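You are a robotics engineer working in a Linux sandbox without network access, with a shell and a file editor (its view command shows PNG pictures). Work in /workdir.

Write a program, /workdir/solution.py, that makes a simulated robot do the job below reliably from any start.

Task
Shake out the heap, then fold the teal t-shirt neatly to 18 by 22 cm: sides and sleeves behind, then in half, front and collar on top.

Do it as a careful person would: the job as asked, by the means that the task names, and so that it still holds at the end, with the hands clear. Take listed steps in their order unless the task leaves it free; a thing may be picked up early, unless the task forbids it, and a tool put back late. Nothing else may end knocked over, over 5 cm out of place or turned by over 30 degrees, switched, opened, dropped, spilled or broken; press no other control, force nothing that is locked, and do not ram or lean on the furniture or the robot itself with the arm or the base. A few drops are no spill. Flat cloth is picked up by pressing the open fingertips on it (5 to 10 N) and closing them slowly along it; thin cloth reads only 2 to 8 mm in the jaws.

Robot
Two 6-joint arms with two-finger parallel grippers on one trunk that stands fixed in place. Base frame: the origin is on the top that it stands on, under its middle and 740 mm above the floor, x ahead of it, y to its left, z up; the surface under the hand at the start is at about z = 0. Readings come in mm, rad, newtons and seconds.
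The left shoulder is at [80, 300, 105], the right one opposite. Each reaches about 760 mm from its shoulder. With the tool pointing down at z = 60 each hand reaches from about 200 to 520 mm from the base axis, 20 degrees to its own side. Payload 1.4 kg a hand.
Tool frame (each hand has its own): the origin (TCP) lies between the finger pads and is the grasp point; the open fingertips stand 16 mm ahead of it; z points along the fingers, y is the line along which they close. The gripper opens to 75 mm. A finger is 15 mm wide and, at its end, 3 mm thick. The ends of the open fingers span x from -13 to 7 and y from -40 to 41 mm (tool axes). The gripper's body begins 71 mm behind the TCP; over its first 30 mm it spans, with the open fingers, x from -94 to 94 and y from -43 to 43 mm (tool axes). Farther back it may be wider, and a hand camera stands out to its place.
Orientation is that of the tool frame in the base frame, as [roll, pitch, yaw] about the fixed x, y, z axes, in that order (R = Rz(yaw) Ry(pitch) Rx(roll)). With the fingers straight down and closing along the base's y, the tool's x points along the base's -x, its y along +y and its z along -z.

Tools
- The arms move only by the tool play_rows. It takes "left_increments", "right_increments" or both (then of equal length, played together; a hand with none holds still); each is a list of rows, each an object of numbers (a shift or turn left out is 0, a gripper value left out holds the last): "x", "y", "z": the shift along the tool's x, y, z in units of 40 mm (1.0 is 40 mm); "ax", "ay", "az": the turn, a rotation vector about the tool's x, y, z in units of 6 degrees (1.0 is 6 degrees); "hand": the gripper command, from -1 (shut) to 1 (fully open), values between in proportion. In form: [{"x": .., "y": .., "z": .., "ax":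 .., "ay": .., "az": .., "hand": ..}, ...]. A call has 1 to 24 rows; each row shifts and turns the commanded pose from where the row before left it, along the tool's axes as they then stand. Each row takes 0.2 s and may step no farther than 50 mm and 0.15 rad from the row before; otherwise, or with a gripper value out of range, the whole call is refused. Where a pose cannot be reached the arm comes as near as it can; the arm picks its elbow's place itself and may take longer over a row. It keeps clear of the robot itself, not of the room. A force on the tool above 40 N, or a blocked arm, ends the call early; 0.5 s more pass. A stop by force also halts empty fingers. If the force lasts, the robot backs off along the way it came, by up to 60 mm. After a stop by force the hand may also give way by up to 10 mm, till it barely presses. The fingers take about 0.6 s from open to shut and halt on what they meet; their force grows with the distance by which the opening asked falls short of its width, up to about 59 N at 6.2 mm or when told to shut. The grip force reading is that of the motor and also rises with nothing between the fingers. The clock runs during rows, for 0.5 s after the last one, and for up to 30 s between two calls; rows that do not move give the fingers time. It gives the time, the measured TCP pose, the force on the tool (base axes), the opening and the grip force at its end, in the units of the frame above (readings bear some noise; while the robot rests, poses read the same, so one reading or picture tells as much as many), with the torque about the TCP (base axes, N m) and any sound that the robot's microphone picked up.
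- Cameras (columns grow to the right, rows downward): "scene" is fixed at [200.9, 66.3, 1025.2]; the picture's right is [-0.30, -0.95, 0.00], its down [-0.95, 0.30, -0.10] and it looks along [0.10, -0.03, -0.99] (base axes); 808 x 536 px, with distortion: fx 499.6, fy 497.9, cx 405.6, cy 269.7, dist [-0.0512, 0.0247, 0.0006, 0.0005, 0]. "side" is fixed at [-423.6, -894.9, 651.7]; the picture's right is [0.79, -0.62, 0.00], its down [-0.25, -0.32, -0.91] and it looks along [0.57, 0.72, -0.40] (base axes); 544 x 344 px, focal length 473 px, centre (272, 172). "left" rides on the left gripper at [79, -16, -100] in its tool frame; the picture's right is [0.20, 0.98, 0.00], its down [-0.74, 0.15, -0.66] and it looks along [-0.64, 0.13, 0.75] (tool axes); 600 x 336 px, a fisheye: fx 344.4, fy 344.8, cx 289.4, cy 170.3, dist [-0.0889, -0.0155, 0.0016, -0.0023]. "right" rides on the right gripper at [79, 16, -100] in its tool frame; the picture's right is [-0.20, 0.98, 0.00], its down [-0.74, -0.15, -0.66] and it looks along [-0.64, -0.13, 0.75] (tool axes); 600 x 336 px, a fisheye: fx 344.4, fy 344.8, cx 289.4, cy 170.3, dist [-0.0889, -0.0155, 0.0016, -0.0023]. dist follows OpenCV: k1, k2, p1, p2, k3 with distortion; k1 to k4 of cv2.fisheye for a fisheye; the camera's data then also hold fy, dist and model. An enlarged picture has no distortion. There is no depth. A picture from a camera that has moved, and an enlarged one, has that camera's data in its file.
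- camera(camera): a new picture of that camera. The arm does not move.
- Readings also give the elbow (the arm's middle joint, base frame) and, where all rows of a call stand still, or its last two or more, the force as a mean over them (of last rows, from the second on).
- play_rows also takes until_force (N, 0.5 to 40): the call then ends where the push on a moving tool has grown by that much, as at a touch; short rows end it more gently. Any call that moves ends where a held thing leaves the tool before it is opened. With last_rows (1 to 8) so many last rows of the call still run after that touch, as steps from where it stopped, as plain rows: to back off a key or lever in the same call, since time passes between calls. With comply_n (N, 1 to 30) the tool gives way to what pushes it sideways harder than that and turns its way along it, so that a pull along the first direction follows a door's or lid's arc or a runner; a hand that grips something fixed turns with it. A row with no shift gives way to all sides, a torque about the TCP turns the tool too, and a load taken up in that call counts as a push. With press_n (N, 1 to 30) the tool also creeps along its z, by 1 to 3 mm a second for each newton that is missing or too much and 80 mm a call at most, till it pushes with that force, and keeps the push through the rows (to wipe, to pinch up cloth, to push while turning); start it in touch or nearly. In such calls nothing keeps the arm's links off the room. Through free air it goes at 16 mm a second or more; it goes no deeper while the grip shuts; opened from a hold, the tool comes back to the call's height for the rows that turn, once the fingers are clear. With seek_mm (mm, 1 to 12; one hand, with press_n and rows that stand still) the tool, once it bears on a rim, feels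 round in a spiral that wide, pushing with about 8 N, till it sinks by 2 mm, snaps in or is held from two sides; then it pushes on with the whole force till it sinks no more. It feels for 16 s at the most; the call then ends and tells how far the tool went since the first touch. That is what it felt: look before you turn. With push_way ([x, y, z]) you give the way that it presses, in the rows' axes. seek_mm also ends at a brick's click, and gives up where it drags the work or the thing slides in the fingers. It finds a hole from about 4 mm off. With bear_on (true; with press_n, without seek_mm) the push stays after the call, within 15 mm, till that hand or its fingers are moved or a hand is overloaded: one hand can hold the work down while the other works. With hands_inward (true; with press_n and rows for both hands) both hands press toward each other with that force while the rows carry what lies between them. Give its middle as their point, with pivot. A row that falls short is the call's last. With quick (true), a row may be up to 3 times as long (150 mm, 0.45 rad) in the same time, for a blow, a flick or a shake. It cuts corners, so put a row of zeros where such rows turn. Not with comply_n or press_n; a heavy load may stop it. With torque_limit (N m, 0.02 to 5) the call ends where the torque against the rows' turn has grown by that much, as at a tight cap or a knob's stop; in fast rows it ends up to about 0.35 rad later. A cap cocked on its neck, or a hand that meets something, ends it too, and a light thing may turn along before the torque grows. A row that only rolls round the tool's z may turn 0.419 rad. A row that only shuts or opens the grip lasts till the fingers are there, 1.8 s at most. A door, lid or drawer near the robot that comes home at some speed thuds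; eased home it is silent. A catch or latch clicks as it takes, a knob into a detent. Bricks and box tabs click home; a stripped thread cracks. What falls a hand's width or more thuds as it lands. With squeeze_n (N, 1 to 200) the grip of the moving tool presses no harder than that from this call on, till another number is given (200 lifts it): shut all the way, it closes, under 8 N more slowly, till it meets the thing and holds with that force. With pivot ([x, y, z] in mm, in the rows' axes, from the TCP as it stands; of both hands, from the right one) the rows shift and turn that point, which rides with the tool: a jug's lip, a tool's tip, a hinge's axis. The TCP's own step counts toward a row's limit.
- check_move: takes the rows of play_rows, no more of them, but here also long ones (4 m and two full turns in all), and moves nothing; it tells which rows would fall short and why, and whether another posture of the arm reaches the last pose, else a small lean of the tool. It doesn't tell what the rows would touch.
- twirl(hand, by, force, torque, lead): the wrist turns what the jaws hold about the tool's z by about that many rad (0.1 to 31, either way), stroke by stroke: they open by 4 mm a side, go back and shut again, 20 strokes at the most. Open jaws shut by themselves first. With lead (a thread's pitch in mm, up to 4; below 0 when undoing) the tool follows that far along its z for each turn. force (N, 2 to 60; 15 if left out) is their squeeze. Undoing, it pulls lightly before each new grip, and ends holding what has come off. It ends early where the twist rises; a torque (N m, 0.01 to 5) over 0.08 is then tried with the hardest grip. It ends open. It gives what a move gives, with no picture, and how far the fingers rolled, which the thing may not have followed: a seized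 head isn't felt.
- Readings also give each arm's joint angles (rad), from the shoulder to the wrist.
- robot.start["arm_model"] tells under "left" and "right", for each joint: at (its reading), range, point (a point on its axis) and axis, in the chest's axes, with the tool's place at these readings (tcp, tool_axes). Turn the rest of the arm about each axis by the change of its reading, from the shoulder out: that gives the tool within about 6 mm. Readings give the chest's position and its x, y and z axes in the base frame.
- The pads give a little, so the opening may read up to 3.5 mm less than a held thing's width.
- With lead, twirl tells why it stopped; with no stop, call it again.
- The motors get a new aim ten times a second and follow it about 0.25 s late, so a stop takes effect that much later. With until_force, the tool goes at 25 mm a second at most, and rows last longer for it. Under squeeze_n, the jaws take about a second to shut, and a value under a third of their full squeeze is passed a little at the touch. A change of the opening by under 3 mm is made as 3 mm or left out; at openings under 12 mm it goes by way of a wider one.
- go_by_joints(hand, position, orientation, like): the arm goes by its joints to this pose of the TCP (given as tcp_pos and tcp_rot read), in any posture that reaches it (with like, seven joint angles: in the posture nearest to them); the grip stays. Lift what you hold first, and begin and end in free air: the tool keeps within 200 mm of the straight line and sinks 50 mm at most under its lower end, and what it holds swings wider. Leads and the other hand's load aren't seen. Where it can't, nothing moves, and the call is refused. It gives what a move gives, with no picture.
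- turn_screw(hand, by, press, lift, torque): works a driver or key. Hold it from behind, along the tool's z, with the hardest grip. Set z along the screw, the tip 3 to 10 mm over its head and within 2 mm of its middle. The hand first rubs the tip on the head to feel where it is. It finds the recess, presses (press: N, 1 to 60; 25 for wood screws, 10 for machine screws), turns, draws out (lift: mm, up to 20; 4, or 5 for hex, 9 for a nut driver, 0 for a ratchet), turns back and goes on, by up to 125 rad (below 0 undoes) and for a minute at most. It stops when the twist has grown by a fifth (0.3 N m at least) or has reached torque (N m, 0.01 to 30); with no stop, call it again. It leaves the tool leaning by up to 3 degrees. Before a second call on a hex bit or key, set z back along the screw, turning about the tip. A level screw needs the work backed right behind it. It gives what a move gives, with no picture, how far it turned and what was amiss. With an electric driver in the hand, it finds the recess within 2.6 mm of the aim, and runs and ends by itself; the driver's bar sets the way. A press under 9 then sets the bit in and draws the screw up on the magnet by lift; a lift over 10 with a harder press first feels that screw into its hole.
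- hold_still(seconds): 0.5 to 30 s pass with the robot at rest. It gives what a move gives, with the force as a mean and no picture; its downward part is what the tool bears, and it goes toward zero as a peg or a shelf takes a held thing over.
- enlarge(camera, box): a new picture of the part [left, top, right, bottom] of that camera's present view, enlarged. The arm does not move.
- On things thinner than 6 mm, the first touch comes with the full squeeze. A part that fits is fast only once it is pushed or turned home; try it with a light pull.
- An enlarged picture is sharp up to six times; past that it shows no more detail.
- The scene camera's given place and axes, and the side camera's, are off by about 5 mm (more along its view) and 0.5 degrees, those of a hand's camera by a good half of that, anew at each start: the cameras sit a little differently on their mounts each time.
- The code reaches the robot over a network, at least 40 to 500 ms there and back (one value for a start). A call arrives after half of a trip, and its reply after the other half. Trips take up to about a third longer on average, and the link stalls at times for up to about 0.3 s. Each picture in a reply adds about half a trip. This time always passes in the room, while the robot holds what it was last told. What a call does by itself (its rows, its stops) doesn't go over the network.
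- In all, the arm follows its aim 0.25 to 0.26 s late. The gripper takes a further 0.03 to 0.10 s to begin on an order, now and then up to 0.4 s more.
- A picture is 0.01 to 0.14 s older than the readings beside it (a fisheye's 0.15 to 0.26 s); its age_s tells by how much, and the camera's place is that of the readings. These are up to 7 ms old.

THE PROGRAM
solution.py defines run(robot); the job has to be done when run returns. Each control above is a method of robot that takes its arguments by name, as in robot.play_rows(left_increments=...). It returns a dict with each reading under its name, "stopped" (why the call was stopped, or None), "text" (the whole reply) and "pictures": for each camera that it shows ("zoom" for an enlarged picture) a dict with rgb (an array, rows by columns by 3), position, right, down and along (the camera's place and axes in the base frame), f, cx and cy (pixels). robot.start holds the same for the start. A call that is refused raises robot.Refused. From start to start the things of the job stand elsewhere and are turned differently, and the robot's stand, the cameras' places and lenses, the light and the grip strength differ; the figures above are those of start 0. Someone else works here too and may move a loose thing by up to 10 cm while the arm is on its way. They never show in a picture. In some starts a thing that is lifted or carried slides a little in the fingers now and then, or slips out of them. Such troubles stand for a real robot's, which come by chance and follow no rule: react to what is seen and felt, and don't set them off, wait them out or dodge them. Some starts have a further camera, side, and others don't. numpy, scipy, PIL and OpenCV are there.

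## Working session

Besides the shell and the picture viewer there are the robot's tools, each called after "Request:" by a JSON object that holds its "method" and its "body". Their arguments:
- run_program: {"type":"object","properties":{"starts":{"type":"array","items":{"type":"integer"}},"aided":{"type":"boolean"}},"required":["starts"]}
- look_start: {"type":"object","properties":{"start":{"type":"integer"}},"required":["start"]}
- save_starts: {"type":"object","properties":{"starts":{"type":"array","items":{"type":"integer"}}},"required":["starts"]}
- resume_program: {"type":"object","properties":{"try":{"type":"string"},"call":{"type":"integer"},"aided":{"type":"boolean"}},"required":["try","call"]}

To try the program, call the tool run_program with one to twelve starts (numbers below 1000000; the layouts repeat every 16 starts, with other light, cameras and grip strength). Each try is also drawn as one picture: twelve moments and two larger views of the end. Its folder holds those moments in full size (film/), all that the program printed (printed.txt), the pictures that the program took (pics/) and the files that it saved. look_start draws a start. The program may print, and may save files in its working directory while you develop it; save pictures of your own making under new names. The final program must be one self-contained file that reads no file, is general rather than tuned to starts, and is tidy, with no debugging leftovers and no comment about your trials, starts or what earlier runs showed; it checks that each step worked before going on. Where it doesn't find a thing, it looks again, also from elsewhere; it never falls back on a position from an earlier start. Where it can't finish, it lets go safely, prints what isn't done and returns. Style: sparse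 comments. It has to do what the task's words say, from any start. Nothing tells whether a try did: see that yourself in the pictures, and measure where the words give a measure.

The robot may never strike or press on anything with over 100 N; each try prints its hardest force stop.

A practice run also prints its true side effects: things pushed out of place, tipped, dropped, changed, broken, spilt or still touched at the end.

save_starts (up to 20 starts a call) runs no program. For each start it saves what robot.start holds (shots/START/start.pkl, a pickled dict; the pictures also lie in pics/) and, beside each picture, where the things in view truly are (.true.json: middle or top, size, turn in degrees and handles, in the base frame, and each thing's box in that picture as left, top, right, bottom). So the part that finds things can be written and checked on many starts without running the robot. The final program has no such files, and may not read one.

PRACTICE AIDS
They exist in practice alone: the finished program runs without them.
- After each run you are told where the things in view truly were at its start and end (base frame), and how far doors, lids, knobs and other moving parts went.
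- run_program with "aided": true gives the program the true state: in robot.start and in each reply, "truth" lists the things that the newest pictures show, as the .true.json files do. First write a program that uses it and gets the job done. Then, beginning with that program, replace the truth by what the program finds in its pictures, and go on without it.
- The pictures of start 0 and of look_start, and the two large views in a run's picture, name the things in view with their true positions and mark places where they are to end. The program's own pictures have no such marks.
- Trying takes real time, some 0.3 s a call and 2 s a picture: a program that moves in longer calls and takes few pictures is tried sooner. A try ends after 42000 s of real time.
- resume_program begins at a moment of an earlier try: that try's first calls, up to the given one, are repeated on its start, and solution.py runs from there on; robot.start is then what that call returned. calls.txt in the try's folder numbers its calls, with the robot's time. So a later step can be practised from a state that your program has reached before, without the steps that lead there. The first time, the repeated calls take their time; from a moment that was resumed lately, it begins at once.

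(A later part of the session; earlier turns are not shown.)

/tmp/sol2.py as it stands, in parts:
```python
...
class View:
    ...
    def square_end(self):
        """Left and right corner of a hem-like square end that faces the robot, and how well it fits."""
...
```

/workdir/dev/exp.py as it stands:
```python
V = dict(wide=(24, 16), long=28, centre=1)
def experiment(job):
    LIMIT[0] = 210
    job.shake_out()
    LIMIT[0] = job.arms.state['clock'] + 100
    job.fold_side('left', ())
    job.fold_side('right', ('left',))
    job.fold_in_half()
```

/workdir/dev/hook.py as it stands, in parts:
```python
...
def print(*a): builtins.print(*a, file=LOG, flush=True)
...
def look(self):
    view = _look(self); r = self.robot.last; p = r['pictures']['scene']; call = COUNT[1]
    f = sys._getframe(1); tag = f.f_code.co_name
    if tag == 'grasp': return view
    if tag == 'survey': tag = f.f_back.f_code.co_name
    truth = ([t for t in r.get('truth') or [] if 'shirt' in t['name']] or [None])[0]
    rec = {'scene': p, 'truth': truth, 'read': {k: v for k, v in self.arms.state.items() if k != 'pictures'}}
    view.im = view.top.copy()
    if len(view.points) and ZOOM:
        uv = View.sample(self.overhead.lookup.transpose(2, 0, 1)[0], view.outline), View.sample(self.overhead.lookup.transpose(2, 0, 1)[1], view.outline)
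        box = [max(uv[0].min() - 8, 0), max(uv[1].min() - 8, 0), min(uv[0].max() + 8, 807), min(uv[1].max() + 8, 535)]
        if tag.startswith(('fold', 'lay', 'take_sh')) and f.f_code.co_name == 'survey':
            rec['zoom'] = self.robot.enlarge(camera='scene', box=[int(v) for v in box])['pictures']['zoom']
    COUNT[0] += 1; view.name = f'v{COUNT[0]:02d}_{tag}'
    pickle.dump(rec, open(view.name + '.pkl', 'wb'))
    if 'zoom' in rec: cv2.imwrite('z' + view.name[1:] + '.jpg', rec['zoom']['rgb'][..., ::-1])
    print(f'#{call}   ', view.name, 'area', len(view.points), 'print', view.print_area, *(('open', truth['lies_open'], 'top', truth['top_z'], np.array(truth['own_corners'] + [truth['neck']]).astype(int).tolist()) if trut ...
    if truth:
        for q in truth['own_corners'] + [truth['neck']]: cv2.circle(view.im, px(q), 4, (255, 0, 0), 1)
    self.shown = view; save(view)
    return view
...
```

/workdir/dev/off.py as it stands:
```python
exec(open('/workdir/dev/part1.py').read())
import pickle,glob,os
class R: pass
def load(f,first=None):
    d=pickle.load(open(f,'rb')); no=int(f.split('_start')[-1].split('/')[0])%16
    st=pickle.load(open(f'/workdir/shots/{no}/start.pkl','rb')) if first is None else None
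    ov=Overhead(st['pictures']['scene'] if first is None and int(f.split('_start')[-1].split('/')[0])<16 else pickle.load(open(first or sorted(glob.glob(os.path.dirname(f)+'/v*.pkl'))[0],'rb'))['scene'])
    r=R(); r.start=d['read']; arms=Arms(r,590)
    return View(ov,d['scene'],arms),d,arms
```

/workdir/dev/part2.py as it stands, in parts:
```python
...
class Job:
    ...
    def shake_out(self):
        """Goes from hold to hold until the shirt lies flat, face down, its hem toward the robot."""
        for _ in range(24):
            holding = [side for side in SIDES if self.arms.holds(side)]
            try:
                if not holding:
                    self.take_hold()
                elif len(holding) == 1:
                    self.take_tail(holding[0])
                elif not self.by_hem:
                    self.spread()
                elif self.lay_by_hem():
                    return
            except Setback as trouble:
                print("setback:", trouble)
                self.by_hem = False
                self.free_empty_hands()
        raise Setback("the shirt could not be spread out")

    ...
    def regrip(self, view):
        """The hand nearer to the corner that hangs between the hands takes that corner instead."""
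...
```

View /tmp/m.png

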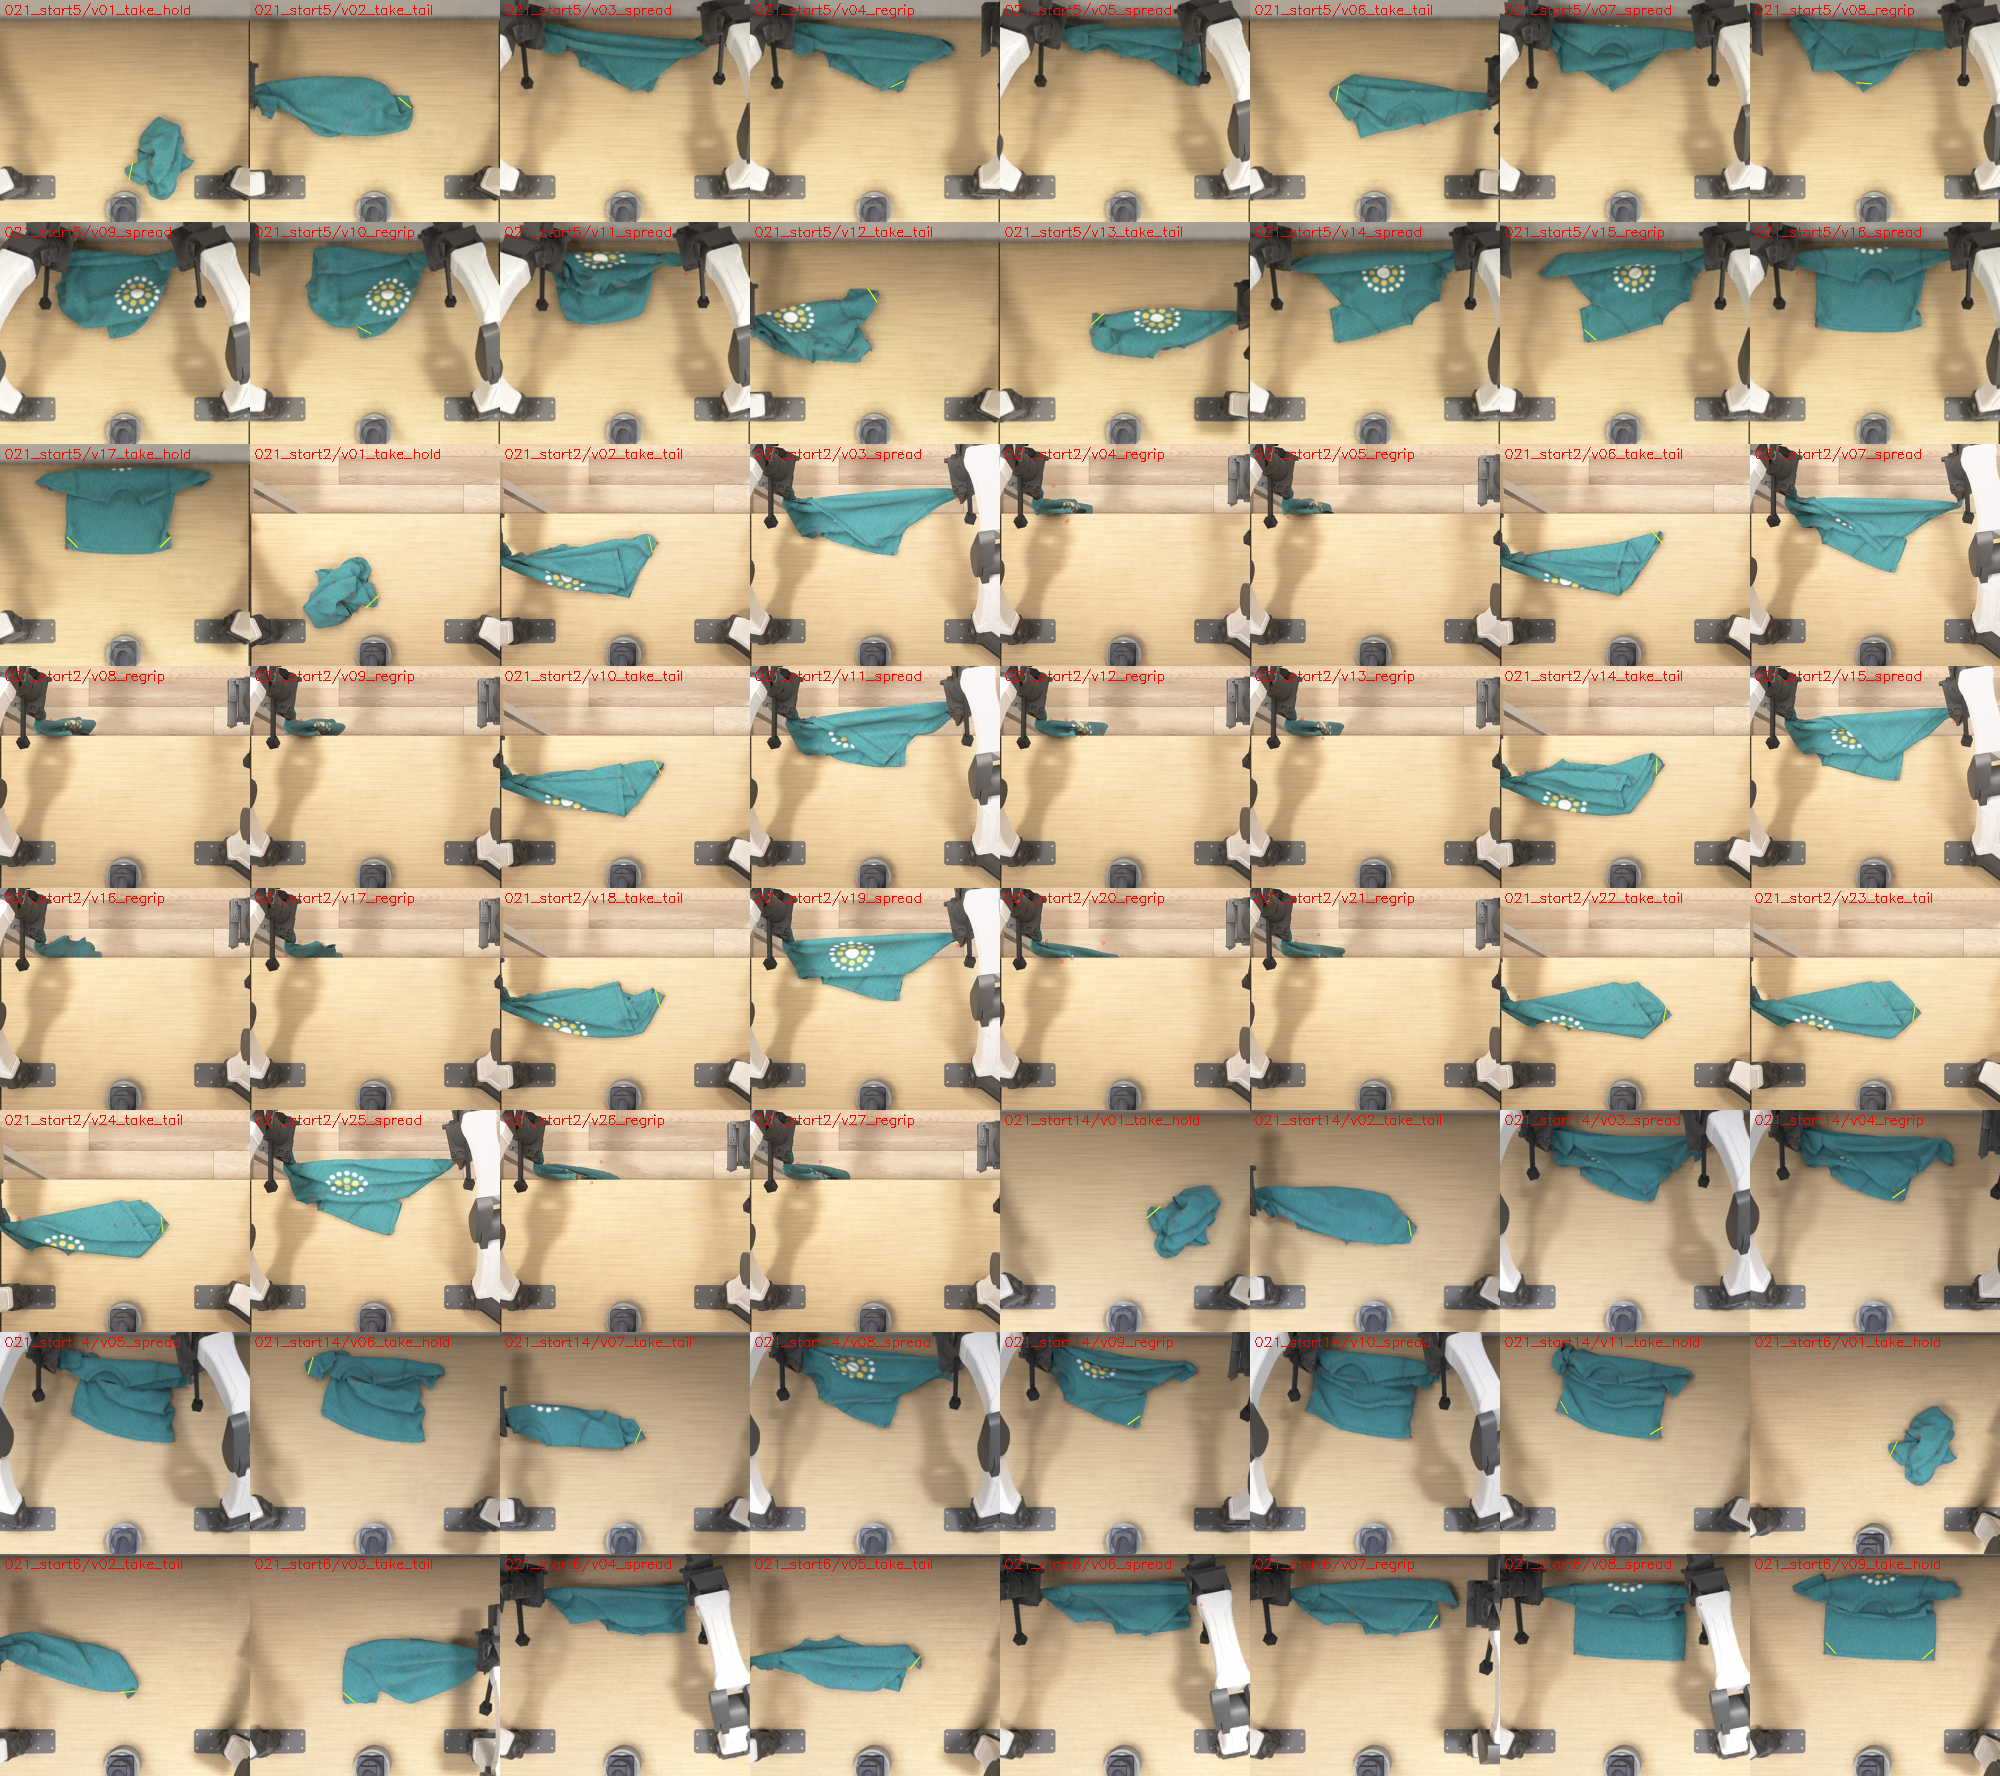

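```bash
cd /workdir; cat > /tmp/t.py <<'EOF'
exec(open('/workdir/dev/off.py').read())
ims=[]
for f in sorted(glob.glob('runs/021_start*/v*regrip.jpg')):
    if 'start2' in f: continue
    im=cv2.imread(f)[20:400,60:660]; im=cv2.resize(im,None,fx=1.05,fy=1.05); cv2.putText(im,f[9:],(5,15),0,.55,(0,0,255)); ims.append(im)
ims+=[ims[0]*0]*(-len(ims)%3)
cv2.imwrite('/tmp/m.png',np.vstack([np.hstack(ims[i:i+3]) for i in range(0,len(ims),3)]))
for f in sorted(glob.glob('runs/021_start*/v*.pkl'))+sorted(glob.glob('runs/009_start*/v*.pkl')):
    if not ('spread' in f or 'take_hold' in f) or 'v01' in f: continue
    v,d,a=load(f); c,fit=v.square_end(); t=np.array(d['truth']['own_corners'])[:2,:2]
    err=min(max(np.linalg.norm(c['left']-t[i]),np.linalg.norm(c['right']-t[1-i])) for i in (0,1))
    if fit>0.72 or err<60: print(f[5:],round(float(fit),2),round(err),len(v.points))
EOF
python3 /tmp/t.py
```

```text
021_start0/v07_spread.pkl 0.98 19 74569
021_start0/v08_take_hold.pkl 0.98 20 81491
021_start1/v05_spread.pkl 0.97 25 73490
021_start1/v06_take_hold.pkl 0.97 25 75850
021_start12/v03_spread.pkl 0.74 240 69470
021_start12/v05_spread.pkl 0.97 14 78194
021_start12/v06_take_hold.pkl 0.97 24 82802
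021_start14/v03_spread.pkl 0.73 295 54341
021_start14/v05_spread.pkl 0.87 32 65474
021_start14/v06_take_hold.pkl 0.87 32 68627
021_start14/v10_spread.pkl 0.88 24 68183
021_start14/v11_take_hold.pkl 0.88 24 70004
021_start2/v03_spread.pkl 0.8 245 56472
021_start2/v07_spread.pkl 0.76 285 57562
021_start2/v11_spread.pkl 0.78 263 55432
021_start2/v15_spread.pkl 0.76 254 58363
021_start2/v19_spread.pkl 0.82 265 58381
021_start2/v25_spread.pkl 0.83 285 63282
021_start5/v11_spread.pkl 0.76 90 47950
021_start5/v14_spread.pkl 0.74 255 75775
021_start5/v16_spread.pkl 0.98 14 76212
021_start5/v17_take_hold.pkl 0.98 14 80259
021_start6/v08_spread.pkl 1.0 6 70892
021_start6/v09_take_hold.pkl 1.0 6 81228
021_start9/v03_spread.pkl 0.84 233 57220
021_start9/v05_spread.pkl 0.97 24 65481
021_start9/v06_take_hold.pkl 0.98 24 70910
009_start0/v05_spread.pkl 0.46 53 32069
009_start0/v06_spread.pkl 0.72 289 58221
009_start0/v08_spread.pkl 0.73 186 41991
009_start0/v12_spread.pkl 0.75 337 62432
009_start1/v04_spread.pkl 0.96 23 86174
009_start1/v05_take_hold.pkl 0.95 23 81347
009_start14/v03_spread.pkl 0.77 266 65107
009_start14/v05_spread.pkl 0.81 255 65568
009_start14/v06_spread.pkl 0.97 13 87574
009_start14/v07_take_hold.pkl 0.98 8 91413
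009_start14/v09_spread.pkl 0.78 254 73929
009_start14/v11_spread.pkl 0.79 233 75569
009_start14/v12_spread.pkl 0.98 10 83034
009_start14/v13_take_hold.pkl 1.0 9 80007
009_start2/v03_spread.pkl 0.77 242 66799
009_start2/v05_spread.pkl 0.77 241 62058
009_start2/v07_spread.pkl 0.75 231 55464
009_start2/v11_spread.pkl 0.74 156 50553
009_start2/v13_spread.pkl 0.97 21 69801
009_start2/v14_take_hold.pkl 0.79 18 48197
009_start4/v03_spread.pkl 0.84 242 60202
009_start4/v04_spread.pkl 0.99 10 87310
009_start4/v05_take_hold.pkl 0.97 15 85231
009_start4/v07_spread.pkl 0.82 265 70906
009_start4/v09_spread.pkl 0.79 232 71204
009_start4/v10_spread.pkl 0.98 10 80230
009_start4/v11_take_hold.pkl 0.99 11 82049
009_start4/v13_spread.pkl 0.73 268 61879
009_start4/v15_spread.pkl 0.74 203 72796
009_start4/v16_spread.pkl 0.98 6 82523
009_start5/v03_spread.pkl 0.84 246 61841
009_start5/v08_spread.pkl 0.79 220 62799
009_start5/v09_spread.pkl 0.98 13 73402
009_start5/v10_take_hold.pkl 0.99 13 73583
009_start5/v11_spread.pkl 0.75 239 84580
009_start5/v12_spread.pkl 0.78 221 60727
009_start9/v03_spread.pkl 0.79 281 63918
009_start9/v05_spread.pkl 0.76 175 46626
009_start9/v06_spread.pkl 0.97 11 78806
009_start9/v07_take_hold.pkl 0.98 11 81241
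009_start9/v10_spread.pkl 0.74 233 64243
009_start9/v11_spread.pkl 1.0 8 74271
009_start9/v12_take_hold.pkl 0.99 9 74748
```

View /tmp/m.png

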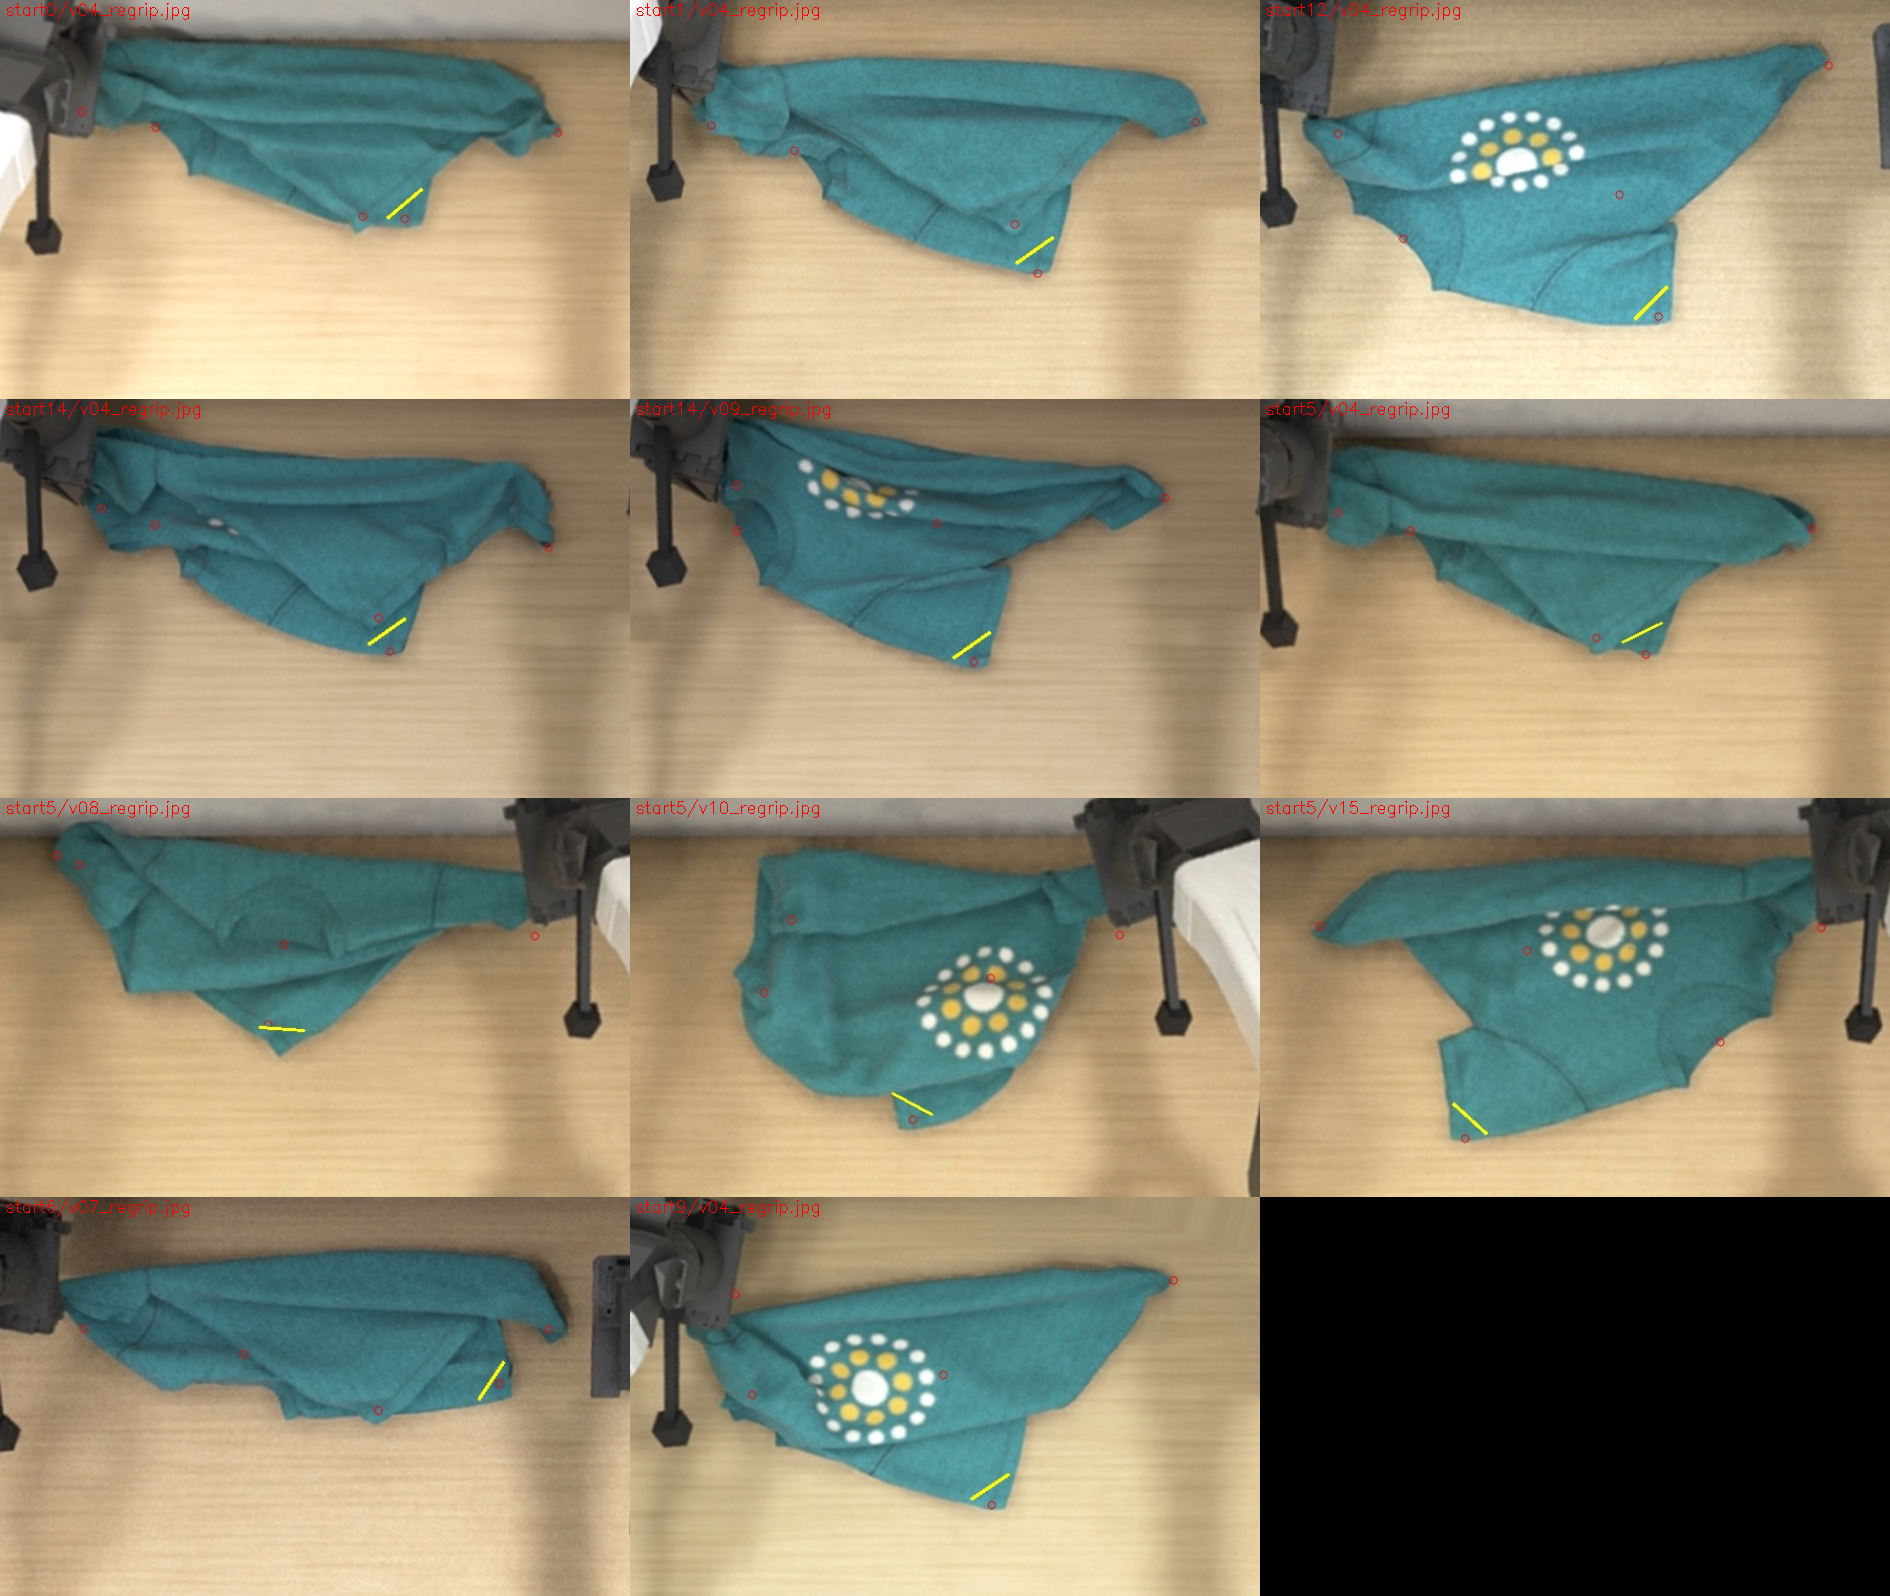

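```bash
cd /workdir && ls dev runs | head -150 && wc -l dev/part1.py dev/part2.py dev/hook.py dev/exp.py
```

```text
dev:
__pycache__
all0.png
all1.png
build.sh
clr.py
exp.py
exp2.py
exp_fold.py
fake.py
fake2.py
fake3.py
fit.py
fit2.py
geo.py
hook.py
lib0.py
lib1.py
lib2.py
m.png
m2.png
mont.py
o.png
off.py
part1.py
part1_v1.py
part1_v2.py
part2.py
part2_v1.py
part2_v2.py
show.sh
synth.py
top.py

runs:
002_start1
003_start0
004_start0
004_start14
004_start2
004_start6
005_start0
005_start10
005_start11
005_start14
005_start15
005_start2
005_start3
005_start4
005_start5
005_start6
005_start7
005_start8
006_start0
007_start0
007_start14
007_start2
007_start4
007_start6
007_start9
008_start0
008_start3
008_start4
008_start5
009_start0
009_start1
009_start14
009_start2
009_start4
009_start5
009_start6
009_start9
010_start1
011_start4
012_start4
013_start4
014_start4
015_start4
016_start4
017_start4
018_start4
019_start4
020_start4
021_start0
021_start1
021_start12
021_start14
021_start2
021_start5
021_start6
021_start9
  580 dev/part1.py
  330 dev/part2.py
   79 dev/hook.py
    8 dev/exp.py
  997 total
```

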